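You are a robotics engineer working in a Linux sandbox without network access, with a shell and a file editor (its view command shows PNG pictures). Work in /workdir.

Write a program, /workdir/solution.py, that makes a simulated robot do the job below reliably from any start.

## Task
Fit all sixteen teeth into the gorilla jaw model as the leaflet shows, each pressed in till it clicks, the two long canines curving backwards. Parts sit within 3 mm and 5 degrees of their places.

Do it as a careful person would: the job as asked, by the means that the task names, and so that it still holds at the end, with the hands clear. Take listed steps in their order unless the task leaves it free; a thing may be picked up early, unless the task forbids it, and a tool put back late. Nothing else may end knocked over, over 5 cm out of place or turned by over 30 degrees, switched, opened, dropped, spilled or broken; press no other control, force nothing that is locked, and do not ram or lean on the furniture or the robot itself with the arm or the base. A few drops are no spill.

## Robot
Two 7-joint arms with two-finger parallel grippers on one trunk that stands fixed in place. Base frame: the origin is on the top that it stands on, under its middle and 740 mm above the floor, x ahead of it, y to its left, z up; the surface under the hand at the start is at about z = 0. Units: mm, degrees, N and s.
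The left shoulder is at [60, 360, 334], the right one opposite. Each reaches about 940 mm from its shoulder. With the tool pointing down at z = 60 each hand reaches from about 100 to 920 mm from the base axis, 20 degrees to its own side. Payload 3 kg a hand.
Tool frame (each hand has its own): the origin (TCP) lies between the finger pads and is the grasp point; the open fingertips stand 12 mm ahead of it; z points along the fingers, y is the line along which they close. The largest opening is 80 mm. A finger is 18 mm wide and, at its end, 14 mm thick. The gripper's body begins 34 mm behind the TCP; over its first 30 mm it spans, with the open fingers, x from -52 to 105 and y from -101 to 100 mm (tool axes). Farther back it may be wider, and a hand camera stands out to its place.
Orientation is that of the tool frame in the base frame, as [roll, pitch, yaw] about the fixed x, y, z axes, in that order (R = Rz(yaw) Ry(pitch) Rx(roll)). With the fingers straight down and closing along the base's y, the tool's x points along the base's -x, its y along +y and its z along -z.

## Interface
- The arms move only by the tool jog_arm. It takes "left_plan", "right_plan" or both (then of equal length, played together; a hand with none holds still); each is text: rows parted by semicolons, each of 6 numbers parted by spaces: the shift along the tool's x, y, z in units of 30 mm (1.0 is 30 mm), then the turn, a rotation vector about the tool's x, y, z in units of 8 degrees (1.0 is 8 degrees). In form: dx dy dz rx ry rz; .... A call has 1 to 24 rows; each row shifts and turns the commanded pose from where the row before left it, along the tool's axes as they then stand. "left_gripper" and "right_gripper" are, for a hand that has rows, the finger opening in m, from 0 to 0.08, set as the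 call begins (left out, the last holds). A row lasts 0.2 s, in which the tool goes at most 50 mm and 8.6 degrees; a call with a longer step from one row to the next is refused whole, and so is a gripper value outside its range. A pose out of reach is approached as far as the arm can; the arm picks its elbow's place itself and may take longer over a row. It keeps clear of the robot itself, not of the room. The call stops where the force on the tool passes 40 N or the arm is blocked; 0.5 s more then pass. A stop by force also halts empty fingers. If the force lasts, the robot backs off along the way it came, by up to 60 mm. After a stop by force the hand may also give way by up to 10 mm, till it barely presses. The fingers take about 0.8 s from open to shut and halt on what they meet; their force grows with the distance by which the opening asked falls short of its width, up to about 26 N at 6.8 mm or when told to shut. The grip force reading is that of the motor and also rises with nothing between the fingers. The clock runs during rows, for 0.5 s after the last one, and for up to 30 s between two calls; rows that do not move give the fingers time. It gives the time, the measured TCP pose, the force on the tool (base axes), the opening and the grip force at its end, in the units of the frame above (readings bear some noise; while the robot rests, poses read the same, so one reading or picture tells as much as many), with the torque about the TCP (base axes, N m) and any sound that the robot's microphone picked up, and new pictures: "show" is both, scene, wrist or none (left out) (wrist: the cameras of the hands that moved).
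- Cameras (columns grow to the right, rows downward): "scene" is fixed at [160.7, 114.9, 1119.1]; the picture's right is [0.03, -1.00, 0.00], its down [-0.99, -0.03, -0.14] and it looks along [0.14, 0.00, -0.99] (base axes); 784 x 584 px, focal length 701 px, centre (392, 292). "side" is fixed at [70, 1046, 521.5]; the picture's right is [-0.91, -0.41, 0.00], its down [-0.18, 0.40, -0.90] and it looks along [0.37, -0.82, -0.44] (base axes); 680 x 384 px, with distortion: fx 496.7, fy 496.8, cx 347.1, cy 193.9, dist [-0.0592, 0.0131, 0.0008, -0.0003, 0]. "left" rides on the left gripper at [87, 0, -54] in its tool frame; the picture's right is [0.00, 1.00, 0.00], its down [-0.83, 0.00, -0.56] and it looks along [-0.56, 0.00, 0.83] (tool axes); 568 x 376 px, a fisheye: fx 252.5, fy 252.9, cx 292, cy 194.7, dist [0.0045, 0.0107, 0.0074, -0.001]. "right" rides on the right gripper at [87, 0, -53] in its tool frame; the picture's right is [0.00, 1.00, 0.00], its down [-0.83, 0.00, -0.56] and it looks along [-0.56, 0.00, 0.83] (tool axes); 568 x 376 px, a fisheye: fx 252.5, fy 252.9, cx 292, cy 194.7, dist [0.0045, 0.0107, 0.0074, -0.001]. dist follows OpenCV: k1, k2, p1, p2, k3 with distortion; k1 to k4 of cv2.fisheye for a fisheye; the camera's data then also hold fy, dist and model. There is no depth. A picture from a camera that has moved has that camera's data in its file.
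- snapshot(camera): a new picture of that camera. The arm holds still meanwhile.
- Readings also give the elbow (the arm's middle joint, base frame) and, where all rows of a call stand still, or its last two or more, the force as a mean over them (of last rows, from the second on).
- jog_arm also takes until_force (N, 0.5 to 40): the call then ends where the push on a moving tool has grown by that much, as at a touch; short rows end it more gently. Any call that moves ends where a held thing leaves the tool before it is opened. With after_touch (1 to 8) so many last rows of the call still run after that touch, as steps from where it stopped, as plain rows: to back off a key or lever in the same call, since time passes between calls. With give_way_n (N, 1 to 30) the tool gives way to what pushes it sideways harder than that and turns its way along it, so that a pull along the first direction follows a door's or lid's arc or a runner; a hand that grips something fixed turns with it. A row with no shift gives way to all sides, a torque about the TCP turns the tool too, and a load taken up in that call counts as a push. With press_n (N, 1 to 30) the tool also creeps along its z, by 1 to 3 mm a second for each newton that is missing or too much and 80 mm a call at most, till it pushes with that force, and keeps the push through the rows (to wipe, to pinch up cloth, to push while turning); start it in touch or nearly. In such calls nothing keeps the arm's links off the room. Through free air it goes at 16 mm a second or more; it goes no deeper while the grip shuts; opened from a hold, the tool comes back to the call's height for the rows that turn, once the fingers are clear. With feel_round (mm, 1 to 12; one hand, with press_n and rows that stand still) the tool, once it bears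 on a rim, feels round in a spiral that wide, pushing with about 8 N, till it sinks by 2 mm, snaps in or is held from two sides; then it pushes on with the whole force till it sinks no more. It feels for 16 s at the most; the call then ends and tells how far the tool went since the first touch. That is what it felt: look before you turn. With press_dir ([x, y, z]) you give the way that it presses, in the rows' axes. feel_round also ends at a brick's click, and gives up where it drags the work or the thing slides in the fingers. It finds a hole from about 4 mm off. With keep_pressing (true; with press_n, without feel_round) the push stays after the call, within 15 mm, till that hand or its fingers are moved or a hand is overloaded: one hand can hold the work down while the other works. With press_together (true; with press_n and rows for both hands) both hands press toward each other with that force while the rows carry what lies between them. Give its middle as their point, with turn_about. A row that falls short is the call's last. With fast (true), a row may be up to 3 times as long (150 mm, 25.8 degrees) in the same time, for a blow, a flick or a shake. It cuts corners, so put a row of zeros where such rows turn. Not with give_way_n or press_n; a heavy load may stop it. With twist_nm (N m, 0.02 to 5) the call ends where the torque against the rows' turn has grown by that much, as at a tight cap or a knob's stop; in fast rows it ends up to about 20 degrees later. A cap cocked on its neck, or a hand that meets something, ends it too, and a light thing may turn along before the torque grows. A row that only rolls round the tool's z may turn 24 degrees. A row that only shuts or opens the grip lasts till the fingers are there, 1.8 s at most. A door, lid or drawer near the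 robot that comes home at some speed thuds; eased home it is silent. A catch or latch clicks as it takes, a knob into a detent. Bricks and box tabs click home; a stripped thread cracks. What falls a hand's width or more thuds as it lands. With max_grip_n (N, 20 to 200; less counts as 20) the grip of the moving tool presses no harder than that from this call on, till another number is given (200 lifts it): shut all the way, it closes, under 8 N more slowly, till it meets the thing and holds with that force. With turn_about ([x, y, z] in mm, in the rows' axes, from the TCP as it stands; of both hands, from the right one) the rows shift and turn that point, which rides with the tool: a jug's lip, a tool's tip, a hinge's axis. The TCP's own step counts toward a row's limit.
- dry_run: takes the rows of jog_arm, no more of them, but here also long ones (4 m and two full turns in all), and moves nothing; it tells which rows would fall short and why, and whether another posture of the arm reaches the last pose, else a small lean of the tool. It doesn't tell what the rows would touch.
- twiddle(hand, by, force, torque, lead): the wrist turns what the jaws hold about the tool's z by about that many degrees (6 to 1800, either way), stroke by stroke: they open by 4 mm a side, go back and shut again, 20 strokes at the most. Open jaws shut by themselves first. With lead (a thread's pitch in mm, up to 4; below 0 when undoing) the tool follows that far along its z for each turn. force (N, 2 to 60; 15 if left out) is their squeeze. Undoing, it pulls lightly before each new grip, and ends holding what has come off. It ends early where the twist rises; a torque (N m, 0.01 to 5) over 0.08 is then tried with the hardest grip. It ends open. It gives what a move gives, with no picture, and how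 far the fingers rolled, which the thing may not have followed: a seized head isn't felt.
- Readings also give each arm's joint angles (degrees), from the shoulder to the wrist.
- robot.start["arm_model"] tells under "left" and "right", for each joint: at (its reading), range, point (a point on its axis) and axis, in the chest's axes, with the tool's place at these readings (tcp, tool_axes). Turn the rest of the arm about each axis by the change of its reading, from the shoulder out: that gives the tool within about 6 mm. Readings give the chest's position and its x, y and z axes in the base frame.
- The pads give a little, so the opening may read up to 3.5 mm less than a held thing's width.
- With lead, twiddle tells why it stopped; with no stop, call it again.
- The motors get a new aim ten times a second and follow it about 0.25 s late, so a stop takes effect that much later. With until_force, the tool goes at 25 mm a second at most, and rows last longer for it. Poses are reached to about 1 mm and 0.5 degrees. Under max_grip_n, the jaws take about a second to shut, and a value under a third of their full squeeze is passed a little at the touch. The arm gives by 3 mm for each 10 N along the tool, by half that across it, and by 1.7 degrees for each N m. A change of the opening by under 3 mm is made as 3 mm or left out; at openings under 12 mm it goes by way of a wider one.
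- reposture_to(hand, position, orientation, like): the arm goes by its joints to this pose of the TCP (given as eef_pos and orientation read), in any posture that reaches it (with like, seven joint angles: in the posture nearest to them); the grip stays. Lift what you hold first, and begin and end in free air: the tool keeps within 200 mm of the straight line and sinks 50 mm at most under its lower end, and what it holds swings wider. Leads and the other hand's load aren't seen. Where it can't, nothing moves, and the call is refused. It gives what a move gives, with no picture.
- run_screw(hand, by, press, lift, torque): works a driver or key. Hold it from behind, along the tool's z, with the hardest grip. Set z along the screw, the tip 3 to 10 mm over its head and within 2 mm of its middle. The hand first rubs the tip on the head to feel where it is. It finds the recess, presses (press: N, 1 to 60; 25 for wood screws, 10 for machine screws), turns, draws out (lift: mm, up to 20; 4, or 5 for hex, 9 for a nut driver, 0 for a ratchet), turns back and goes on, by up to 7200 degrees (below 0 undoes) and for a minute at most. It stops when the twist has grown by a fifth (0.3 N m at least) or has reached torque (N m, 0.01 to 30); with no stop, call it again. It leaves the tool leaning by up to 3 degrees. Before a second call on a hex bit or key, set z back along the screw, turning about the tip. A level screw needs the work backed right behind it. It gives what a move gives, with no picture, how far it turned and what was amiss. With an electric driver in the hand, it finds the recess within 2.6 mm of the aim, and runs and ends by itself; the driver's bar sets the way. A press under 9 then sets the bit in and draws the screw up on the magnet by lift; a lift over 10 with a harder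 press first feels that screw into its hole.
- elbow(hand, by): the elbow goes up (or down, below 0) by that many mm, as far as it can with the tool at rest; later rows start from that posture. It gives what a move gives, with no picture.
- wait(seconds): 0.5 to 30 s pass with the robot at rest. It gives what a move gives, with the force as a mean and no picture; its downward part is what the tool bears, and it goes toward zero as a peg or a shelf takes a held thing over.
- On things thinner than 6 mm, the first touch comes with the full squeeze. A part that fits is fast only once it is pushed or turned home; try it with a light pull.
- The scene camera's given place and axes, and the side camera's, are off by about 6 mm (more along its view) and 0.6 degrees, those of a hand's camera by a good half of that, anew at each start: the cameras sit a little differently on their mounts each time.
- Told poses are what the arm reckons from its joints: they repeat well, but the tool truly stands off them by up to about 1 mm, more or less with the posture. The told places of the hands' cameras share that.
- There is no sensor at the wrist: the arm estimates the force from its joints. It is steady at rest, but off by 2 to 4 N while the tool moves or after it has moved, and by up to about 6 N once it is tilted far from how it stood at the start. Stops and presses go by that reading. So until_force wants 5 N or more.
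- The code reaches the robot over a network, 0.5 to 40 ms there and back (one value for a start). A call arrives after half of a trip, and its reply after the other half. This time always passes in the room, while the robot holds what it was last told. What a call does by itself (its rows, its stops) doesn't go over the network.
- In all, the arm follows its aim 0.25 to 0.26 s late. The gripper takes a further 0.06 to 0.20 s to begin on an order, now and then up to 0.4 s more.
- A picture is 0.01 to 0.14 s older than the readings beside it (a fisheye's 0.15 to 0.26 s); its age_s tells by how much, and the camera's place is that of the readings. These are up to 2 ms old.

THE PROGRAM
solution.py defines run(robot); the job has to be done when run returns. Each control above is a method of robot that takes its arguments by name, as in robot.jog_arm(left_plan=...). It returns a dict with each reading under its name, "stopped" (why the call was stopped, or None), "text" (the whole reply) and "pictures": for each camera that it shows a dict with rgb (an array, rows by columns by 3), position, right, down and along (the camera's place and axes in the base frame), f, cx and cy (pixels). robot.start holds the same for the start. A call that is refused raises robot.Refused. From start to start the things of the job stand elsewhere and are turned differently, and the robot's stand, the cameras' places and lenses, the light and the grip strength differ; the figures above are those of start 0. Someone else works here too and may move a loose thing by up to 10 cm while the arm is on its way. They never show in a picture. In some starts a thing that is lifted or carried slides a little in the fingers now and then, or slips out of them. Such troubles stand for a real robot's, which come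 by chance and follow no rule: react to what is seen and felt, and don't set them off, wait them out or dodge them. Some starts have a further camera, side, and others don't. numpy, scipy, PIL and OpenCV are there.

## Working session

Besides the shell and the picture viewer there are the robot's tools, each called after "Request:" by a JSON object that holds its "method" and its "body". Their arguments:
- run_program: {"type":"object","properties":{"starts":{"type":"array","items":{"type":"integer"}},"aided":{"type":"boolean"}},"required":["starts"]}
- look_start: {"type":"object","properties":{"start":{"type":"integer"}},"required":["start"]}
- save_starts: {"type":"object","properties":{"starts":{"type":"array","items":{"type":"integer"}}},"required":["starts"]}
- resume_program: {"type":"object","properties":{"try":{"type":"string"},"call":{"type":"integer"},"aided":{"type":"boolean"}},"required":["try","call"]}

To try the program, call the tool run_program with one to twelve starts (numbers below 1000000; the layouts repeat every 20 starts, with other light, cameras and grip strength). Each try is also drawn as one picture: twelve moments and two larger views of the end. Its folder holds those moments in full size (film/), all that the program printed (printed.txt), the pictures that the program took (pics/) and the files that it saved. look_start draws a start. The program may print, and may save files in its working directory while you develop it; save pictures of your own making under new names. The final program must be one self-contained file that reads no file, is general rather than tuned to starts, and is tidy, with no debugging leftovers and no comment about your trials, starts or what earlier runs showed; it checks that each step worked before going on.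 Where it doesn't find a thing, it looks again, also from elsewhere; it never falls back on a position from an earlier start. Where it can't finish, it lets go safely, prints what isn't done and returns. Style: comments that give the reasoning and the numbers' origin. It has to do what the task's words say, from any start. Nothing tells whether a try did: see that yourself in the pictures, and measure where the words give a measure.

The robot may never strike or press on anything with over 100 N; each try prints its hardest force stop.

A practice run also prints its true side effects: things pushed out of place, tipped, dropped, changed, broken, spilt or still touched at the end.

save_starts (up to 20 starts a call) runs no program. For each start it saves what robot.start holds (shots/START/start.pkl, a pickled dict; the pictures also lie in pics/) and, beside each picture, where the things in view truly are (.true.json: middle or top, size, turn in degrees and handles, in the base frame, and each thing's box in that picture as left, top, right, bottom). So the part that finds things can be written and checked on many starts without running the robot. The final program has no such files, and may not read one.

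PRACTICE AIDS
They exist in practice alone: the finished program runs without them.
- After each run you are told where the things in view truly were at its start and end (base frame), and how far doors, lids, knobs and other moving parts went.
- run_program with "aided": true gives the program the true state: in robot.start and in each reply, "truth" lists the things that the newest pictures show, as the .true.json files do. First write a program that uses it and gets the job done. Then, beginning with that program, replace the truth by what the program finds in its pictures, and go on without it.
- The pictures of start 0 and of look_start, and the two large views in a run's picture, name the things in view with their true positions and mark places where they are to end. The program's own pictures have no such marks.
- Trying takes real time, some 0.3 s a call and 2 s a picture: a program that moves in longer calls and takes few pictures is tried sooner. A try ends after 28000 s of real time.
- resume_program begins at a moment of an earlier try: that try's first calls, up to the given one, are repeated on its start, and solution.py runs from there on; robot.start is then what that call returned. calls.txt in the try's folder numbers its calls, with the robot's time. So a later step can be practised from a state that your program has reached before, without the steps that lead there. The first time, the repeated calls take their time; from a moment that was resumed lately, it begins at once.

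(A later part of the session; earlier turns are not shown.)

```bash
cd /workdir && cat src/e_arm.py src/f_world.py
```

```text
# ---------------------------------------------------------------- arms

# The hand as boxes in the tool frame, mirrored in y: x from, x to, y from, y to,
# z from, z to, and the berth that each keeps. The sizes are the robot's stated
# ones, with the outline that its cameras show of it. The fingers' y is counted
# from the pad's face.
FINGERS = np.array([[-9, 9, 0, 14.5, -8, 12.5, 1],
                    [-10, 10, 0, 21, -16, -8, 2],
                    [-11, 11, 0, 27, -34, -16, 2]], float)
HAND = np.array([[-20, 20, -102, 102, -110, -34, 3],     # body
                 [-52, -20, -17, 17, -80, -43, 3],       # block opposite the camera
                 [77, 98, -13, 13, -82, -47, 4],         # camera, in two steps
                 [98, 111, -13, 13, -82, -60, 4],
                 [20, 91, -13, 13, -100, -65, 4],        # its stalk
                 [-22, 22, -97, 97, -152, -110, 8],      # button pad and cable
                 [-46, 46, -46, 46, -290, -110, 10]], float)  # last link
CORNERS = np.array(list(itertools.product((0, 1), (2, 3), (4, 5))))
# Balls round the wrist, the forearm and the elbow: how far from the wrist to the elbow, how far
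# to the inner side, where the forearm bends round the wrist's motor, and the radius with its berth.
LINK_SHARES = np.array([0, 0, .2, .25, .5, .75, 1])[:, None]
LINK_ASIDES = np.array([0, 88, 68, 0, 0, 0, 0])[:, None]
LINK_RADII = np.array([80, 65, 60, 85, 100, 90, 105])
WRIST = 210.   # from the TCP back to the wrist's middle
TRAVEL = 145.  # TCP height for going about: a held root then clears the rami (94) and the canines


def hand_boxes(shut, gap):
    """The hand's boxes while the fingers move between two openings."""
    return np.vstack([FINGERS + np.array([0, 0, shut, gap, 0, 0, 0]) / 2, HAND])


def underside(boxes, R):
    """How far the hand, berths included, reaches below its TCP."""
    corners = boxes[:, CORNERS]
    heights = corners[..., 0] * R[2, 0] - abs(corners[..., 1] * R[2, 1]) + corners[..., 2] * R[2, 2]
    return (boxes[:, 6] - heights.min(1)).max()


def hand_room(obstacles, boxes, R, p):
    """Least room, beyond its berths, between the hand and obstacles (rows of x, y, z, radius).

    Nothing here overhangs, so where the hand has room it can also come straight down.
    """
    if underside(boxes, R) > p[2]:
        return -99.
    local = (obstacles[:, :3] - p) @ R
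    near = (abs(local - (30, 0, -140)) - obstacles[:, 3:] < (110, 130, 180)).all(1)
    x, y, z = local[near].T[..., None]
    dx = np.maximum(np.maximum(boxes[:, 0] - x, x - boxes[:, 1]), 0)
    dy = np.maximum(np.maximum(boxes[:, 2] - abs(y), abs(y) - boxes[:, 3]), 0)
    dz = np.maximum(np.maximum(boxes[:, 4] - z, z - boxes[:, 5]), 0)
    return (np.sqrt(dx * dx + dy * dy + dz * dz) - boxes[:, 6] - obstacles[near, 3:]).min(initial=20.)


def link_room(obstacles, balls):
    """The same for the wrist, the forearm and the elbow."""
    low = (balls[..., 2] - LINK_RADII).min()
    near = obstacles[obstacles[:, 2] + obstacles[:, 3] > low - 30]
    return (length(balls[..., None, :] - near[:, :3]) - LINK_RADII[:, None] - near[:, 3]).min(initial=low)


class Arm:
    """One arm: its kinematics, from the model that the robot gives, and its moves."""

    def __init__(self, robot, name, readings):
        self.robot, self.name, self.readings = robot, name, readings
        self.side = 1 if name == "left" else -1
        model = robot.start["arm_model"][name]
        chest_R, chest_p = np.array(readings["chest axes"]).T, np.array(readings["chest position"])
        self.zero = np.array(model["at"])
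        self.low, self.high = np.array(model["range"]).T
        self.low[5] = -10  # folded further back, the hand comes near its own forearm
        self.points = np.array(model["point"]) @ chest_R.T + chest_p
        self.axes = unit(np.array(model["axis"]) @ chest_R.T)
        self.cross = np.array([np.cross(np.eye(3), axis) for axis in self.axes])
        self.tcp = chest_R @ model["tcp"] + chest_p
        self.tool = Rotation.from_matrix(chest_R @ np.array(model["tool_axes"]).T).as_matrix()
        self.shoulder = self.points[0]
        self.aim = R, p = self.pose()
        self.eye = (robot.start["pictures"][name]["position"] - p) @ R  # its camera's told place, in the tool frame
        self.mount = np.zeros(6)  # how the camera truly sits, see View
        self.mat = None           # the mat's colour in the camera's first picture; later ones may not show it
        self.load = None          # the stop at which it shut on a tooth, till it opens again
        self.clicks = 0           # how many the microphone has picked up during this arm's moves
        self.balked = []          # places of the wrist to which the robot wouldn't go
        self.balks = 0            # how many of the last moves in a row were such

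    def read(self, name):
        return np.array(self.readings[f"{self.name}_{name}"], float)

    def pose(self):
        return Rotation.from_euler("xyz", self.read("orientation"), degrees=True).as_matrix(), self.read("eef_pos")

    def chain(self, q):
        """Tool poses, joint points and joint axes for many rows of joint angles."""
        angle = np.radians(q - self.zero)[..., None, None]
        steps = np.eye(3) + np.sin(angle) * self.cross + (1 - np.cos(angle)) * (self.cross @ self.cross)
        R, shift = np.tile(np.eye(3), (len(q), 1, 1)), np.zeros((len(q), 3))
        points, axes = np.empty((2, len(q), 7, 3))
        for i in range(7):
            points[:, i], axes[:, i] = R @ self.points[i] + shift, R @ self.axes[i]
            R = R @ steps[:, i]
            shift = points[:, i] - R @ self.points[i]
        return R @ self.tool, R @ self.tcp + shift, points, axes

    def balls(self, q):
        points, axes = self.chain(np.atleast_2d(q))[2:]
        return points[:, 4:5] + LINK_SHARES * (points[:, 3:4] - points[:, 4:5]) - self.side * LINK_ASIDES * axes[:, 5:6]

    def strain(self, q):
        """A posture's cost and its slope: joints near their ends, or the elbow swung aside."""
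        below, above = np.exp((self.low - q) / 10), np.exp((q - self.high) / 10)
        swing = np.array([0, 0, 1, 0, .3, 0, 0]) / 70 ** 2
        return (4 * (below + above) + swing * q * q).sum(-1), .4 * (above - below) + 2 * swing * q

    def postures(self, R, p):
        """Three first guesses for each tool pose: elbow up, and swung to either side."""
        q = np.repeat([[0., 0, 0, 130, 0, 50, 0], [-45, 25, 45, 130, -30, 40, 0],
                       [45, 25, -45, 130, 30, 40, 0]], len(p), 0)
        R, p = np.tile(R, (3, 1, 1)), np.tile(p, (3, 1))
        q[:, 0] -= self.side * bearing((p - WRIST * R[:, :, 2] - self.shoulder).T)  # the arms mirror each other
        rest = self.chain(q)[0].transpose(0, 2, 1) @ R
        roll = -self.side * np.degrees(np.arctan2(rest[:, 1, 0] - rest[:, 0, 1], rest[:, 0, 0] + rest[:, 1, 1]))
        middle = (self.low[6] + self.high[6]) / 2
        q[:, 6] = (roll - middle + 180) % 360 - 180 + middle
        return q

    def solve(self, R, p, near=None):
        """Joint angles and their strain (inf: out of reach) for many tool poses."""
        count = len(p)
        q = self.postures(R, p) if near is None else near
        R, p = np.tile(R, (len(q) // count, 1, 1)), np.tile(p, (len(q) // count, 1))
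        for step in range(30):
            q = np.clip(q, self.low, self.high)
            now_R, now_p, points, axes = self.chain(q)
            error = np.hstack([(p - now_p) / 300, np.cross(now_R, R, axis=1).sum(2) / 2])
            J = np.concatenate([np.cross(axes, now_p[:, None] - points) / 300, axes], 2)
            # The spare joint is spent on easing the strain, save in the last steps.
            ease = np.clip(-12 * self.strain(q)[1], -.15, .15) * (step < 26)
            need = error - (ease[:, None] @ J)[:, 0]
            weights = np.linalg.solve(J.transpose(0, 2, 1) @ J + 1e-3 * np.eye(6), need[..., None])
            change = np.degrees((J @ weights)[..., 0] + ease)
            q = q + change / np.maximum(1, abs(change).max(1, keepdims=True) / 20)
        # The robot's own moves want a few degrees to spare in each joint.
        good = (abs(error).max(1) < 2e-3) & (np.minimum(q - self.low, self.high - q).min(1) > 4)
        good &= (now_R * R).sum((1, 2)) > 2
        strain = np.where(good, self.strain(q)[0], np.inf).reshape(-1, count)
        best = strain.argmin(0)
        return q.reshape(-1, count, 7)[best, np.arange(count)], strain.min(0)

    def above(self, R, p):
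        """The TCP's place at the height of travel, where the wrist is level with the shoulders.

        The arm can't fold it nearer its own than 345 mm; wrist and hand keep clear of the other.
        """
        other = self.shoulder * (1, -1, 1)
        for shoulder, back, least in ((self.shoulder, WRIST, 345), (other, WRIST, 285), (other, 50, 250)):
            out = (p - back * R[..., 2] - shoulder) * (1, 1, 0)
            p = p + (np.maximum(least - length(out), 0) * (p[..., 2] < TRAVEL - 1))[..., None] * unit(out)
        return np.maximum(p, (-np.inf, -np.inf, TRAVEL))

    def note(self, reply, R, p):
        """Keep the readings and the commanded pose, from which the next rows start."""
        self.readings.update(reply)
        self.clicks += "snap" in str(reply.get("heard"))
        self.aim = self.pose() if reply["stopped"] else (R, p)
        return reply

    def confirm(self, reply):
        """A move through free air has to end where it was meant to."""
        (R, p), (aim_R, aim_p) = self.pose(), self.aim
        if reply["stopped"] or length(p - aim_p) > 4 or length(turn_of(R.T @ aim_R)) > 3:
            if not reply["stopped"]:
                self.balked.append(aim_p - WRIST * aim_R[:, 2])
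                self.balks += 1
            self.aim = R, p
            raise Setback("the tooth slipped out" if self.load and not self.holding()
                          else f"the {self.name} arm didn't get to its aim")
        self.balks = 0

    def move(self, R, p, step=30., gap=None, rest=0, **options):
        """Go straight to a pose, by step mm a row; gap sets the fingers as the move begins."""
        from_R, from_p = self.aim
        spin = turn_of(from_R.T @ R)
        count = int(max(length(p - from_p) / step, length(spin) / 6)) + 1
        rows = [np.r_[(from_R @ turn(spin * i / count)).T @ (p - from_p) / 30, spin / 8] / count
                for i in range(count)] + [np.zeros(6)] * rest
        if gap is not None:
            options[f"{self.name}_gripper"] = float(np.clip(gap, 0, 80)) / 1000
        for first in range(0, len(rows), 24):
            plan = ";".join(" ".join(f"{v:.5f}" for v in row) for row in rows[first:first + 24])
            reply = self.note(self.robot.jog_arm(**{f"{self.name}_plan": plan}, **options), R, p)
            if reply["stopped"]:
                break
        return reply

    def reach(self, R, p, **options):
        self.confirm(self.move(R, p, **options))

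    def shift(self, by, **options):
        return self.move(self.aim[0], self.aim[1] + by, **options)

    def grip(self, gap):
        self.shift(np.zeros(3), gap=gap, rest=4)  # a second of still rows, for the fingers
        return float(self.read("finger_gap"))

    def release(self, gap):
        self.grip(gap)
        self.load = None

    def holding(self):
        return self.load is not None and self.read("finger_gap") > 8  # an incisor, the thinnest, reads 14

    def look(self):
        self.readings.update(self.robot.snapshot(camera=self.name))
        (R, p), gap = self.pose(), float(self.read("finger_gap"))
        # The camera is fast to the tool, whereas its told place strays from the tool's with the posture.
        view = View(dict(self.readings["pictures"][self.name], position=p + R @ self.eye), self.mount, self.mat)
        self.mat = view.mat
        finger = hand_boxes(gap, gap)[:len(FINGERS), :6].reshape(-1, 3, 2).transpose(0, 2, 1) + [[-2, 0, -2], [2, 3, 2]]
        view.hand = [(R, p, np.vstack([finger, np.sort(finger * (1, -1, 1), 1)]))]
        if self.holding():
            view.hand.append(self.load.hold.tooth(self.load.tooth.kind, R, p).solid(1))
        return view

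    def swing(self, q, pose=None):
        """Go to joint angles, in pieces so short that the robot's own way is the straight one."""
        start = self.read("joint angles")
        count = 4 * (int((abs(q - start) / [50, 50, 60, 50, 90, 60, 170]).max()) + 1)
        way = start + np.linspace(0, 1, count + 1)[1:, None] * (q - start)
        poses = list(zip(*self.chain(way)[:2]))
        poses[-1] = pose or poses[-1]
        for last in range(3, count, 4):
            R, p = poses[last]
            angles = Rotation.from_matrix(R).as_euler("xyz", degrees=True)
            try:
                self.confirm(self.note(self.robot.reposture_to(
                    hand=self.name, position=p.tolist(), orientation=angles.tolist(), like=way[last].tolist()), R, p))
            except self.robot.Refused:  # too near the robot itself; led by rows, the arm swings its elbow aside
                for R, p in poses[last - 3:last + 1]:
                    self.reach(R, p)


# ---------------------------------------------------------------- what is where

def padded(points, radius):
    return np.c_[points, np.full(len(points), radius)]


def post(x, y, radius, height):
    return padded(grid([x], [y], np.arange(0, height, 25)), radius)


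JAW_SKIN = np.vstack([box_skin(*block, 5) for block in Jaw.BLOCKS])
RACK_SKIN = box_skin(*Rack.BLOCKS[0], 5)
# The scene camera's round foot, the plate on that and the rod, which leans back; then the
# arms' bases, with the berth that the robot itself keeps round them (dry_run tells it).
FURNITURE = np.vstack([post(0, 0, 50, 60), padded(box_skin((-70, -27, 88), (70, 27, 108), 7), 2),
                       padded(np.linspace((10, 0, 100), (-90, 0, 900), 33), 25),
                       *(post(x, y, *size) for x, *size in ((60, 104, 175), (-20, 115, 25)) for y in (-360, 360))])
WALL = padded(grid([30, 80, 130], np.arange(-800, 801, 25), [20, 60, 100]), 30)  # along the far edge, from its face


class World:
    """What the pictures have shown so far."""

    def __init__(self, jaw, racks, leaflet):
        self.jaw, self.racks, self.leaflet = jaw, racks, leaflet
        self.teeth = []    # loose ones, lying or standing
        self.strays = []   # x, y, z and radius of what may be a tooth but wasn't made out
        self.fitted = []   # sockets whose tooth has clicked
        self.span = [jaw.p[1], jaw.p[1]]  # from where to where in y the mat has been seen
        self.edge = leaflet.p[0] + Leaflet.DEPTH  # the wall is no nearer than the back of the leaflet's stand
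        self.furniture, self.finder = np.vstack([FURNITURE, WALL + (self.edge, 0, 0, 0)]), Finder()

    def fitted_teeth(self):
        return [self.jaw.seated(socket) for socket in self.fitted]

    def open_sockets(self, kind):
        return [socket for socket in self.jaw.holes if socket.kind == kind and socket not in self.fitted]

    @property
    def fixtures(self):
        return [self.jaw, *self.racks]

    def widen(self, view):
        cells = grid(np.arange(-900, 901, 15), np.arange(200, 561, 15), [0])[:, [1, 0, 2]].reshape(-1, 25, 3)
        mat = (sample(view.shows["mat"], view.project(cells)) > .9) & view.frames(cells) & (view.sight(cells) > .4)
        seen = np.r_[self.span, cells[mat.sum(1) > 5, 0, 1]]
        self.span = [seen.min(), seen.max()]

    def on_table(self, points, margin=0.):
        """On the mat and before the wall, but off the arms' bases and the camera's post."""
        x, y = points[..., 0], points[..., 1]
        return ((x > 70) & (x < self.edge + 30 - 2 * margin) & (y > self.span[0] + margin) & (y < self.span[1] - margin)
                & (np.hypot(x - 25, abs(y) - 360) > 130))

    def empty(self, fixture, without=None):
        """Its holes that have no tooth in or on them."""
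        parts = np.vstack([padded(t.skin(), 12) for t in self.teeth if t is not without]
                          + [np.reshape(self.strays, (-1, 4))])
        return [hole for hole in fixture.holes if hole not in self.fitted and not (
            length(parts[:, :3] - fixture.place([hole.x, hole.y, fixture.TOP + 6])) < parts[:, 3]).any()]

    def solids(self):
        """What may hide a tooth or a rim, for blocked()."""
        crowns = [(t.R, t.p, np.array([[np.r_[-t.shape.half, 0], np.r_[t.shape.half, 17]]]))
                  for t in self.fitted_teeth()]
        return [(rz(f.yaw), f.p, f.BLOCKS) for f in self.fixtures] + crowns

    def pale_solids(self):
        """What looks like a loose tooth and isn't: the rami, the fitted teeth, the leaflet."""
        rami = (rz(self.jaw.yaw), self.jaw.p, Jaw.BLOCKS[4:] + [[-4], [4]])
        board = (rz(self.leaflet.yaw) @ ry(30), self.leaflet.p, np.array([[[-12, -232, -30], [200, 232, 320]]]))
        return [rami, board] + [tooth.solid(2) for tooth in self.fitted_teeth()]

    def floors(self, view, pixel):
        """Heights of what a tooth at this pixel may lie on."""
        tops = {0.} if not any(f.covers(view.on_level(pixel, f.BLOCKS[0, 1, 2]), -25) for f in self.fixtures) else set()
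        for fixture in self.fixtures:
            tops |= {high[2] for low, high in fixture.BLOCKS[:4]
                     if inside(fixture.local(view.on_level(pixel, high[2] + 12))[:2], low, high, 5)}
        return sorted(tops) or [0.]

    def standing(self, view, pixel):
        """Teeth that could stand in a hole at this pixel; any kind in a hole that wasn't read."""
        guesses = []
        for fixture in self.fixtures:
            holes = [hole for hole in fixture.holes if hole not in self.fitted]
            if fixture is not self.jaw:
                unread = {tuple(place) for place in Rack.PLACES} - {(hole.x, hole.y) for hole in holes}
                holes += [Hole(kind, x, y, yaw) for x, y in unread for kind in ORDER for yaw in (0, 90)]
            seen = fixture.local(view.on_level(pixel, fixture.TOP + 12))[:2]
            guesses += [fixture.seated(hole, flip).moved(np.eye(3), proud * UP)
                        for hole in holes if length(seen - (hole.x, hole.y)) < 20
                        for flip in ((0, 180) if hole.kind == "canine" else (0,)) for proud in (0, 3, 7)]
        return guesses

    def has_room(self, tooth):
        """No tooth reaches into a fixture but by its root into a hole, and none floats beside one."""
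        skin, borne = tooth.skin()[(tooth.shape.skin[:, 2] > 0) | (tooth.tilt > 30)], not tooth.floor
        for fixture in self.fixtures:
            local = fixture.local(skin)[:, None]
            if ((local > fixture.BLOCKS[:, 0] + 4) & (local < fixture.BLOCKS[:, 1] - 4)).all(-1).any():
                return False
            borne |= any(high[2] == tooth.floor and inside(fixture.local(tooth.middle)[:2], low, high, 3)
                         for low, high in fixture.BLOCKS)
        return bool(borne)

    def obstacles(self, without=None):
        """Everything to keep clear of, as rows of x, y, z and radius."""
        teeth = [tooth for tooth in self.teeth + self.fitted_teeth() if tooth is not without]
        return np.vstack([self.furniture, padded(self.leaflet.place(Leaflet.SKIN), 6),
                          padded(self.jaw.place(JAW_SKIN), .5), np.reshape(self.strays, (-1, 4))]
                         + [padded(rack.place(RACK_SKIN), .5) for rack in self.racks]
                         + [padded(tooth.skin(), .5) for tooth in teeth])

    def take_in(self, view):
        """Bring the loose teeth up to date with a picture."""
        self.widen(view)
        solids, known = self.solids(), []
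        for tooth in [t for t in self.teeth if view.frames(t.p, -30) and view.sight(t.p) > FAINT - .1]:
            plain, support = view.plain(tooth, solids), Sketch(view, tooth).support(view.evidence)[1]
            if plain > .8 and support < .15:  # it should show and doesn't: it has been moved
                self.teeth.remove(tooth)
            elif tooth.trust > .8 * view.sight(tooth.p) * plain ** 2 and (plain <= .8 or support > .45):
                known.append(tooth)  # this picture can't better it
        found, strays = self.finder.find(view, self, known)
        for tooth in found:
            same = [t for t in self.teeth if length(t.middle - tooth.middle) < 15 and t not in known]
            if tooth.trust > .6 or all(tooth.trust > .8 * t.trust for t in same):
                tooth.failures = max([t.failures for t in same], default=0)
                self.teeth = [t for t in self.teeth if t not in same] + [tooth]
        self.strays = [s for s in self.strays if view.sight(s[:3]) < FAINT or not view.frames(s[:3], 30)
                       or blocked(view.p, s[None, :3], solids + view.hand)[0]] + strays
        self.strays = [s for s in self.strays if all(length(t.skin() - s[:3]).min() > 12 for t in self.teeth)]
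        # A hole that a tooth hid from the start is of that tooth's kind.
        for rack, tooth in itertools.product(self.racks, [t for t in found if t.tilt < 30 and t.trust > .5]):
            x, y = place = Rack.PLACES[length(Rack.PLACES - rack.local(tooth.p)[:2]).argmin()]
            if length(place - rack.local(tooth.p)[:2]) < 5 and all((h.x, h.y) != (x, y) for h in rack.holes):
                rack.holes.append(Hole(tooth.kind, x, y, round((bearing(tooth.R[:, 0]) - rack.yaw) / 90) % 2 * 90))
```

```bash
cd /workdir && cat src/g_plan.py
```

```text
# ---------------------------------------------------------------- planning

HOVER = 50.  # a grip is aimed from a picture taken this much higher: over all loose teeth
PARK = np.array([380., 620., 330.])  # beside the racks and out of the scene camera's view


@dataclass(eq=False)
class Hold:
    """A way to hold a tooth: the tool's pose in the tooth's frame, and the width between the pads."""
    R: np.ndarray
    p: np.ndarray
    width: float
    cost: float = 0.

    @classmethod
    def of(cls, tooth, R, p, cost):
        """The hold of a tool at this pose, once it is centred on what its pads will meet."""
        local = (tooth.shape.vertices @ tooth.R.T + tooth.p - p) @ R
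        across = local[(abs(local[:, 0]) < 10) & (local[:, 2] < 12), 1]
        p = p + R[:, 1] * (across.max() + across.min()) / 2
        return cls(tooth.R.T @ R, (p - tooth.p) @ tooth.R, np.ptp(across), cost)

    def tool(self, tooth):
        return tooth.R @ self.R, tooth.R @ self.p + tooth.p

    def tooth(self, kind, R, p):
        return Tooth(kind, R @ self.R.T, p - R @ self.R.T @ self.p)


@dataclass(eq=False)
class Stop:
    """A pose to grip, let go or look from. Costs are in units of an awkward posture."""
    R: np.ndarray
    p: np.ndarray
    cost: float
    hold: Hold = None
    slack: float = 4.         # each finger opens by this much
    tooth: Tooth = None       # the tooth as it is, or is to be, at rest there
    fixture: Fixture = None
    hole: Hole = None
    drop: float = 0.          # it is let go this much higher
    way: np.ndarray = None    # the stroke that drags it from there
    arm: Arm = None
    q: np.ndarray = None      # joint angles at the height of travel above it

    @property
    def gap(self):
        return self.hold.width + 2 * self.slack if self.hold else 80.

    def boxes(self):
        return hand_boxes(self.hold.width if self.hold else 80., self.gap)


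def looking(point, distance, azimuth, slope):
    """The tool pose from which its camera, at (87, 0, -54) and turned by 34 degrees, looks at a point."""
    R = rz(azimuth) @ ry(slope - 56) @ DOWN
    return R, point - R @ (np.array([87, 0, -54]) + distance * np.array([-.56, 0, .83]))


def leaning_holds(tooth):
    """Across a lying crown, the hand leaning over from the crown's side with its camera up.

    The more it leans now, the less it has to lean the other way to stand the tooth
    up. Past 50 degrees the gripper's body meets the table.
    """
    heading = rz(bearing(tooth.R[:, 2]))
    for lean in range(20, 51, 5):
        R, p = heading @ ry(lean) @ DOWN, tooth.middle + 3 * heading[:, 0]
        p[2] = max(p[2] + 2, tooth.floor + underside(FINGERS, R) + .3)
        yield Hold.of(tooth, R, p, 1. * (lean > 45))


def upright_holds(tooth):
    """From behind a standing crown, closing across the row that it is meant for.

    At 15 mm over the neck the fingertips stay 3 mm off the rack; a canine's tip
    also has to stay off the gripper's body. A shift along the row gives a
    neighbour room, for a finger is wider than an incisor. A lean along the row
    is for sockets so near the robot that an upright hand can't get there.
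    """
    height, across = 15.5 if tooth.kind == "canine" else 15., 0 if tooth.kind == "incisor" else 90
    for yaw, shift, lean in itertools.product((across, across + 180), (0, -3, 3, -6.5, 6.5), (0, -20, 20)):
        row = tooth.R @ rz(yaw)
        R = row @ ry(lean) @ DOWN
        touch = tooth.p + row @ (shift, 0, height - 9 + abs(lean) / 8)  # 9 mm ahead of the TCP; a corner dips
        yield Hold.of(tooth, R, touch - 9 * R[:, 2], (abs(shift) + abs(lean)) / 5)


def level_holds(tooth, leans=(0, 15, 30, 45)):
    """Any grip on a lying tooth in which the pads meet it squarely enough, just to move it."""
    skin = np.vstack([tooth.skin(), tooth.shape.vertices @ tooth.R.T + tooth.p])
    widest = 31 if tooth.kind == "canine" else 45  # taken by its point, a canine spins out of the fingers
    for yaw, lean in itertools.product(range(0, 360, 10), leans):  # leaning helps at the ends of the reach
        R = rz(bearing(tooth.R[:, 2]) + yaw) @ ry(lean) @ DOWN
        endwise = abs(R[:, 1] @ tooth.R[:, 2])
        lowest = max(tooth.floor + underside(FINGERS, R) + .5, skin[:, 2].max() - 29)
        for shift, height in itertools.product(range(-20, 21, 4), (lowest, lowest + 6)):
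            p = np.r_[tooth.middle[:2], height] + shift * unit(R[:, 0] * (1, 1, 0))
            local = (skin - p) @ R
            local = local[(abs(local[:, 0]) < 13) & (local[:, 2] < 15)]  # the pads and 3 to 4 mm round them
            if len(local) < 20:
                continue
            # Both contacts have to lie well within the pads and face each other; rubber holds a slope of 0.5.
            one, other = (local[side * local[:, 1] > (side * local[:, 1]).max() - .6][:, ::2] for side in (1, -1))
            one, other = (touch[(abs(touch[:, 0]) < 6) & (touch[:, 1] < 10.5)] for touch in (one, other))
            skew = length(one[:, None] - other).min(initial=99) / np.ptp(local[:, 1])
            if skew < .5 and 9 < np.ptp(local[:, 1]) < widest:
                hold = Hold.of(tooth, R, p, 5 * skew + abs(shift) / 8 + 2.5 * endwise + lean / 40)
                # Taken endwise by less than its whole length, a molar is a wedge and pops out.
                if tooth.kind != "molar" or endwise < .5 or hold.width > 36.3:
                    yield hold


def grips(tooth, holds):
    """With room for the error of a picture on either side, or with little of it where things are tight."""
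    return [Stop(*hold.tool(tooth), hold.cost + cost, hold, slack, tooth)
            for hold in holds for slack, cost in ((5.5, 0), (2.5, 1.5))]


def rack_stops(seats, hold):
    """Where to let go so that the root is in a hole and the tooth drops the last few mm by itself."""
    for rack, hole, flip, cost in seats:
        seat = rack.seated(hole, flip)
        back = -hold.tool(seat)[0][:, 2]
        lean = angle_between(back, UP)
        # The root's taper lets the tooth lean too, which spares the hand as much.
        for ease in (0, 7, 14) if lean > 20 else (0,):
            tooth = seat.turned(turn(ease * unit(np.cross(back, UP) + 1e-9)), seat.p)
            R, p = hold.tool(tooth)
            drop = max(3 + ease / 4, Rack.TOP + rack.p[2] + 1 + underside(hand_boxes(0, 40)[:3], R) - p[2])
            if drop < seat.shape.depth - 6:
                # Centre the part of the root that is just inside the rim.
                by = drop * UP + (drop + 2) * tooth.R[:, 2] * (1, 1, 0)
                yield Stop(R, p + by, cost + ease / 6 + drop / 8 + max(lean - ease - 30, 0) / 10,
                           hold, 4., seat, rack, hole, drop)


def spot_stops(spots, hold):
    return [Stop(*hold.tool(spot), cost, hold, 4., spot) for spot, cost in spots]


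def topple_stops(kind, places, hold):
    """Where a hand that now leans the other way lets go of a tooth, so that it falls off its cusps on its side."""
    for (place, cost), yaw in itertools.product(places, range(0, 360, 45)):
        R = rz(yaw) @ ry(-30) @ DOWN  # any further, and the camera meets the table
        p = place + UP * max(1 - hold.tooth(kind, R, place).skin()[:, 2].min(), underside(FINGERS, R) + .5)
        tooth = hold.tooth(kind, R, p)
        yield Stop(R, p, cost + tooth.tilt / 10, hold, 4., tooth)


class Planner:
    """Picks, among the ways to make a move, the one with the most room and the easiest postures."""

    def __init__(self, world, arms):
        self.world, self.arms = world, arms
        self.chance, self.whim = np.random.default_rng(0), np.zeros(13)
        self.doubt = 0    # how many setbacks there have been in a row
        self.daring = 0.  # by how much the berths are cut
        self.verdicts = {}  # of shut_in, which takes a second
        self.parked = {}  # for each arm, the other one at rest, as obstacles
        for arm, other in zip(arms, arms[::-1]):
            p = PARK * (1, other.side, 1)
            other.rest = Stop(DOWN, p, 0., arm=other, q=other.solve(DOWN[None], p[None])[0][0])
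            hand = padded(p + grid([0], [-50, 50], [70]), 70)
            # Its shoulder is a drum 260 mm long, on the second joint's axis.
            drum = padded(other.shoulder + np.outer([-70, -35, 35, 70], other.chain(other.rest.q[None])[3][0, 1]), 65)
            self.parked[arm] = np.vstack([np.c_[other.balls(other.rest.q)[0], LINK_RADII - 15], hand, drum,
                                          post(*other.shoulder[:2], 88, 600)])

    def rethink(self):
        """After a setback chance has a say in the costs, or the same plan would fail the same way."""
        self.doubt, self.whim = self.doubt + 1, self.chance.normal(size=13)

    def reachable(self, stops, arms, without=None):
        """The cheaper stops, once for each arm that can come down on them, with the cost of that added."""
        obstacles, result = self.world.obstacles(without), []
        rooms = [hand_room(obstacles, stop.boxes(), stop.R, stop.p) for stop in stops]
        stops = sorted((replace(stop, cost=stop.cost + np.exp(-room / 3))
                        for stop, room in zip(stops, rooms) if room >= -self.daring), key=lambda stop: stop.cost)
        tall = obstacles[obstacles[:, 2] + obstacles[:, 3] > 45][::2]
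        for arm in arms:
            found = []
            for first in range(0, len(stops), 250):
                if len(found) < 20:
                    found += self.postured(stops[first:first + 250], arm, np.vstack([tall, self.parked[arm]]))
            result += found
        return result

    def postured(self, stops, arm, obstacles):
        R, p = np.array([stop.R for stop in stops]), np.array([stop.p for stop in stops])
        # The stop itself, the place from which it is looked at, and the one where travel ends.
        hover, high = p + np.clip(TRAVEL - p[:, 2:], 0, HOVER) * UP, arm.above(R, p)
        low_q, low_strain = arm.solve(R, p)
        hover_q, hover_strain = arm.solve(R, hover, low_q)
        high_q, high_strain = arm.solve(R, high, hover_q)
        strain = (low_strain + hover_strain + high_strain) / 3
        balls = np.array([arm.balls(q) for q in (low_q, hover_q, high_q)])
        for i, stop in enumerate(stops):
            room = link_room(obstacles, balls[:, i]) if strain[i] < 7 else 0
            checks = ((obstacles, high[i]), (obstacles, (2 * hover[i] + high[i]) / 3), (self.parked[arm], hover[i]))
            if room > 0 and all(hand_room(things, stop.boxes(), stop.R, way) > 0 for things, way in checks):
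                whim = min(self.doubt, 4) / 2 * np.sin(self.whim @ np.r_[stop.R.ravel(), stop.p / 100, arm.side])
                shy = sum(4 * np.exp(-length(balls[:, i, 0] - place).min() / 60) for place in arm.balked)
                yield replace(stop, cost=stop.cost + strain[i] + 1.5 * np.exp(-room / 30) + whim + shy,
                              arm=arm, q=high_q[i])

    def effort(self, stop):
        """A stop's cost with that of getting there, so that a plan stays unless there is a reason."""
        R, p = stop.arm.aim
        return stop.cost + 2 * min(length(turn_of(R.T @ stop.R)) / 20, 1) + 2 * min(length((p - stop.p)[:2]) / 40, 1)

    def best(self, stops, arms):
        return min(self.reachable(stops, arms), key=self.effort, default=None)

    def onward(self, holds, targets, arms, tooth):
        """For each hold and arm, the cost of its best target."""
        puts = self.reachable([stop for hold in holds for stop in targets(hold)], arms, tooth)
        return {(put.hold, put.arm): put.cost for put in sorted(puts, key=lambda put: -put.cost)}

    def pairs(self, tooth, holds, targets, arms):
        """The grips on a tooth from which the same arm can go on to a target, with its cost added."""
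        takes = sorted(self.reachable(grips(tooth, holds(tooth)), arms, tooth), key=self.effort)
        for first in (0, 20, 40):
            batch = [take for arm in arms for take in [take for take in takes if take.arm is arm][first:first + 20]]
            onward = self.onward(dict.fromkeys(take.hold for take in batch), targets, arms, tooth)
            if found := [take for take in batch if (take.hold, take.arm) in onward]:
                break
        return [replace(take, cost=take.cost + onward[take.hold, take.arm]) for take in found]

    def socket_stops(self, kind, hold):
        """The next socket on either side. The camera should see it, past the teeth that are in."""
        jaw, solids = self.world.jaw, self.world.solids()
        free = self.world.open_sockets(kind)
        for i, socket in enumerate(free):
            if all(np.hypot(socket.x - s.x, socket.y - s.y) > 35 for s in free[:i]):
                for flip in SHAPES[kind].flips:
                    seat = jaw.seated(socket, flip)
                    R, p = hold.tool(seat)
                    rim = jaw.place(hole_border(jaw, socket)[0]) + UP
                    hidden = blocked(p + R @ (87, 0, -54) + 42 * UP, rim, solids).mean()
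                    yield Stop(R, p, 2 * hidden + i / 10, hold, 3.5, seat, jaw, socket)

    def seats(self, kind, without=None):
        """The empty rack holes from which some arm could take such a tooth to a socket, and at what cost."""
        seats = []
        for rack in self.world.racks:
            for hole in self.world.empty(rack, without):
                for flip in (0, 180) if hole.kind == kind else ():
                    if flip not in SHAPES[kind].flips[1:]:  # else it looks the same, and costs the same
                        cost = min((take.cost for take in self.deliveries(rack.seated(hole, flip))), default=np.inf)
                    seats.append((rack, hole, flip, cost))
        return [seat for seat in seats if seat[3] < np.inf]

    def deliveries(self, tooth):
        return self.pairs(tooth, upright_holds, partial(self.socket_stops, tooth.kind), self.arms)

    def shut_in(self, tooth):
        """Whether a lying tooth couldn't be taken with 2 mm to spare once all up to its kind are fitted."""
        jaw, kinds = self.world.jaw, ORDER[:ORDER.index(tooth.kind) + 1]
        if tooth not in self.verdicts:
            later = copy(self)
            later.world, later.daring = copy(self.world), -2.
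            later.world.teeth, later.world.fitted = [], [socket for socket in jaw.holes if socket.kind in kinds]
            near = tooth.tilt >= 30 and jaw.covers(tooth.middle, 100)  # the hand is about twice that wide
            self.verdicts[tooth] = near and not later.reachable(grips(tooth, level_holds(tooth)), self.arms)
        return self.verdicts[tooth]

    def clearings(self, near, without=None):
        """The nearest places on the table with room all round for a tooth and the fingers."""
        obstacles, places = self.world.obstacles(without), grid(np.arange(200, 641, 30), np.arange(-660, 661, 30), [0])
        obstacles = obstacles[obstacles[:, 2] < 150][::3]
        room = np.array([(length(place[:2] - obstacles[:, :2]) - obstacles[:, 3]).min() for place in places])
        cost = length(places[:, :2] - near[:2]) / 150 + np.maximum(90 - room, 0) / 20
        free = (room > 45) & self.world.on_table(places, 80) & ~np.any(
            [fixture.covers(places, 30) for fixture in self.world.fixtures], 0)
        return [(places[i], cost[i]) for i in np.argsort(cost) if free[i]]

    def spots(self, tooth):
        """Ways to lay a tooth on a clearing from which it can then be stood up with ease."""
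        flat, seats, spots = tooth.moved(np.eye(3), -tooth.floor * UP), self.seats(tooth.kind, tooth), []
        options = [(replace(flat.turned(rz(heading), flat.middle), floor=0.), place, cost)
                   for place, cost in self.clearings(tooth.p, tooth)[:60:4] for heading in range(0, 360, 30)
                   if 30 < heading < 330 or length((place - tooth.middle)[:2]) > 45]  # not just as it lies
        options = [(t.moved(np.eye(3), (place - t.middle) * (1, 1, 0)), cost) for t, place, cost in options]
        onward = self.onward(list(leaning_holds(tooth)), partial(rack_stops, seats), self.arms, tooth)
        for arm in self.arms:
            cost, hold = min(((cost, hold) for (hold, by), cost in onward.items() if by is arm),
                             key=lambda pair: pair[0] + pair[1].cost, default=(0, None))
            takes = self.reachable([Stop(*hold.tool(t), cost + more, hold, 12., t) for t, more in options]
                                   if hold else [], [arm], tooth)
            spots += [(take.tooth, take.cost) for take in sorted(takes, key=lambda take: take.cost)[:8]]
        return spots + [(spot, cost + 12) for spot, cost in options[::7]]  # else anywhere, to plan on from there

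    def escapes(self, tooth):
        """The strokes of 40 mm along which a tooth is free to slide, with a cost for the best that lies that way."""
        obstacles, skin = self.world.obstacles(tooth), tooth.skin()
        tree, found = cKDTree(obstacles[:, :3]), []

        def room(way):
            apart, nearest = tree.query(skin + way)
            return (apart - obstacles[nearest, 3]).min()

        def cramp(way):
            """From how few sides an upright hand could take it there; none can within 330 mm of its shoulder."""
            p = np.r_[(tooth.middle + way)[:2], tooth.floor + 15]
            tight = np.mean([hand_room(obstacles, hand_boxes(20, 50), rz(yaw) @ DOWN, p) < 0
                             for yaw in range(0, 360, 30)])
            return 6 * tight + sum(max(330 - length((p - arm.shoulder)[:2]), 0) for arm in self.arms) / 30

        least = min(room(0 * UP), 2) - 1
        for way in [rz(heading) @ (40, 0, 0) for heading in range(0, 360, 15)]:
            free = list(itertools.takewhile(lambda share: room(share * way) > least and self.world.on_table(
                tooth.middle + share * way, 20), np.arange(.25, 3.1, .25)))
            if free[3:]:
                found.append((way, min(cramp(share * way) + share for share in free[3::4])))
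        return found

    def drags(self, tooth):
        """Where to set the shut fingers on a tooth that they can't get round, and which way to draw it.

        Upright, their rubber ends press on its top and hold it better than the mat does.
        Leaning, they reach past its top and rake it towards the wrist, which is surer.
        """
        obstacles, skin, escapes = self.world.obstacles(tooth), tooth.skin(), self.escapes(tooth)
        top, shut, stops = skin[skin[:, 2].argmax()], hand_boxes(0, 0), []
        stances = [(0, -9), *itertools.product(range(15, 61, 15), (3, 9))]  # the lean, and how far past the top
        for yaw, (lean, past), aside in itertools.product(range(0, 360, 15), stances, (-8, 0, 8)):
            level, R, slope = rz(yaw) @ DOWN, rz(yaw) @ ry(lean) @ DOWN, np.tan(np.radians(lean)) + 1e-6
            # The fingertips' lower edge sinks till the tooth meets their end or their face, and 3 mm more to press.
            edge = top + level @ (past, aside, 0)
            x, y, z = ((skin - edge) @ level).T
            p = edge - R @ (-9, 0, 12)
            sink = min((z + np.maximum(x * slope, -x / slope))[abs(y) < 14].min() + 3,
                       top[2] - tooth.floor - 3, p[2] - underside(shut, R) - .1)
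            p = p - sink * UP
            if sink < 2 or hand_room(obstacles, shut, R, p) < -self.daring:
                continue
            # Under a mere push a tooth that is drawn across its length rolls, and falls behind.
            ways = sorted(((way, cost + (2 + 3 * length(np.cross(unit(way), tooth.R[:, 2]))) * np.exp(1 - sink / 3))
                           for way, cost in escapes if not lean or unit(way) @ level[:, 0] < -.6), key=lambda w: w[1])
            clear = ((way, cost) for way, cost in ways if all(
                hand_room(obstacles, shut, R, p + share * way) > -1 - self.daring for share in (.25, .5, .75, 1)))
            stops += [Stop(R, p, cost + lean / 30 + abs(aside) / 8 + lean * (1 + unit(way) @ level[:, 0]) / 10,
                           Hold(R, p, 0.), 0., tooth, way=way) for way, cost in itertools.islice(clear, 2)]
        ends = self.reachable([replace(stop, p=stop.p + stop.way) for stop in stops], self.arms, tooth)
        ends = {(end.hold, end.arm) for end in ends}
        return [stop for stop in self.reachable(stops, self.arms, tooth) if (stop.hold, stop.arm) in ends]

    def route(self, arm, goal):
        """Joint angles to pass so that the hand stays high and clear: straight, else by a lifted detour."""
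        start, boxes = arm.read("joint angles"), hand_boxes(0, 80)
        obstacles = self.world.obstacles()
        obstacles = np.vstack([obstacles[obstacles[:, 2] + obstacles[:, 3] > 45][::2], self.parked[arm]])

        def rooms(q):
            R, p = arm.chain(q)[:2]
            return np.array([(hand_room(obstacles, boxes, *pose), link_room(obstacles, balls),
                              pose[1][2] - TRAVEL + 30) for *pose, balls in zip(R, p, arm.balls(q))])

        least = np.minimum(rooms(np.array([start, goal])).min(0) - 3, (12, 5, 10))
        for size in np.r_[0, np.linspace(.3, 1.6, 120)]:
            # Leaning the shoulder back and folding the elbow draws the hand up and in.
            aside = size * (self.chance.normal(size=7) * (8, 6, 8, 8, 8, 12, 0) + (0, -14, 0, 8, 0, 0, 0))
            way = [start, goal] if size == 0 else [start, *np.clip([start + aside, goal + aside],
                                                                   arm.low + 6, arm.high - 6), goal]
            legs = (np.linspace(a, b, int((abs(b - a) / (3, 3, 3, 3, 6, 6, 10)).max()) + 2)
                    for a, b in zip(way, way[1:]))
            if all((rooms(leg) >= least).all() for leg in legs):
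                return way[1:]
        raise Setback(f"the {arm.name} arm finds no clear way")
```

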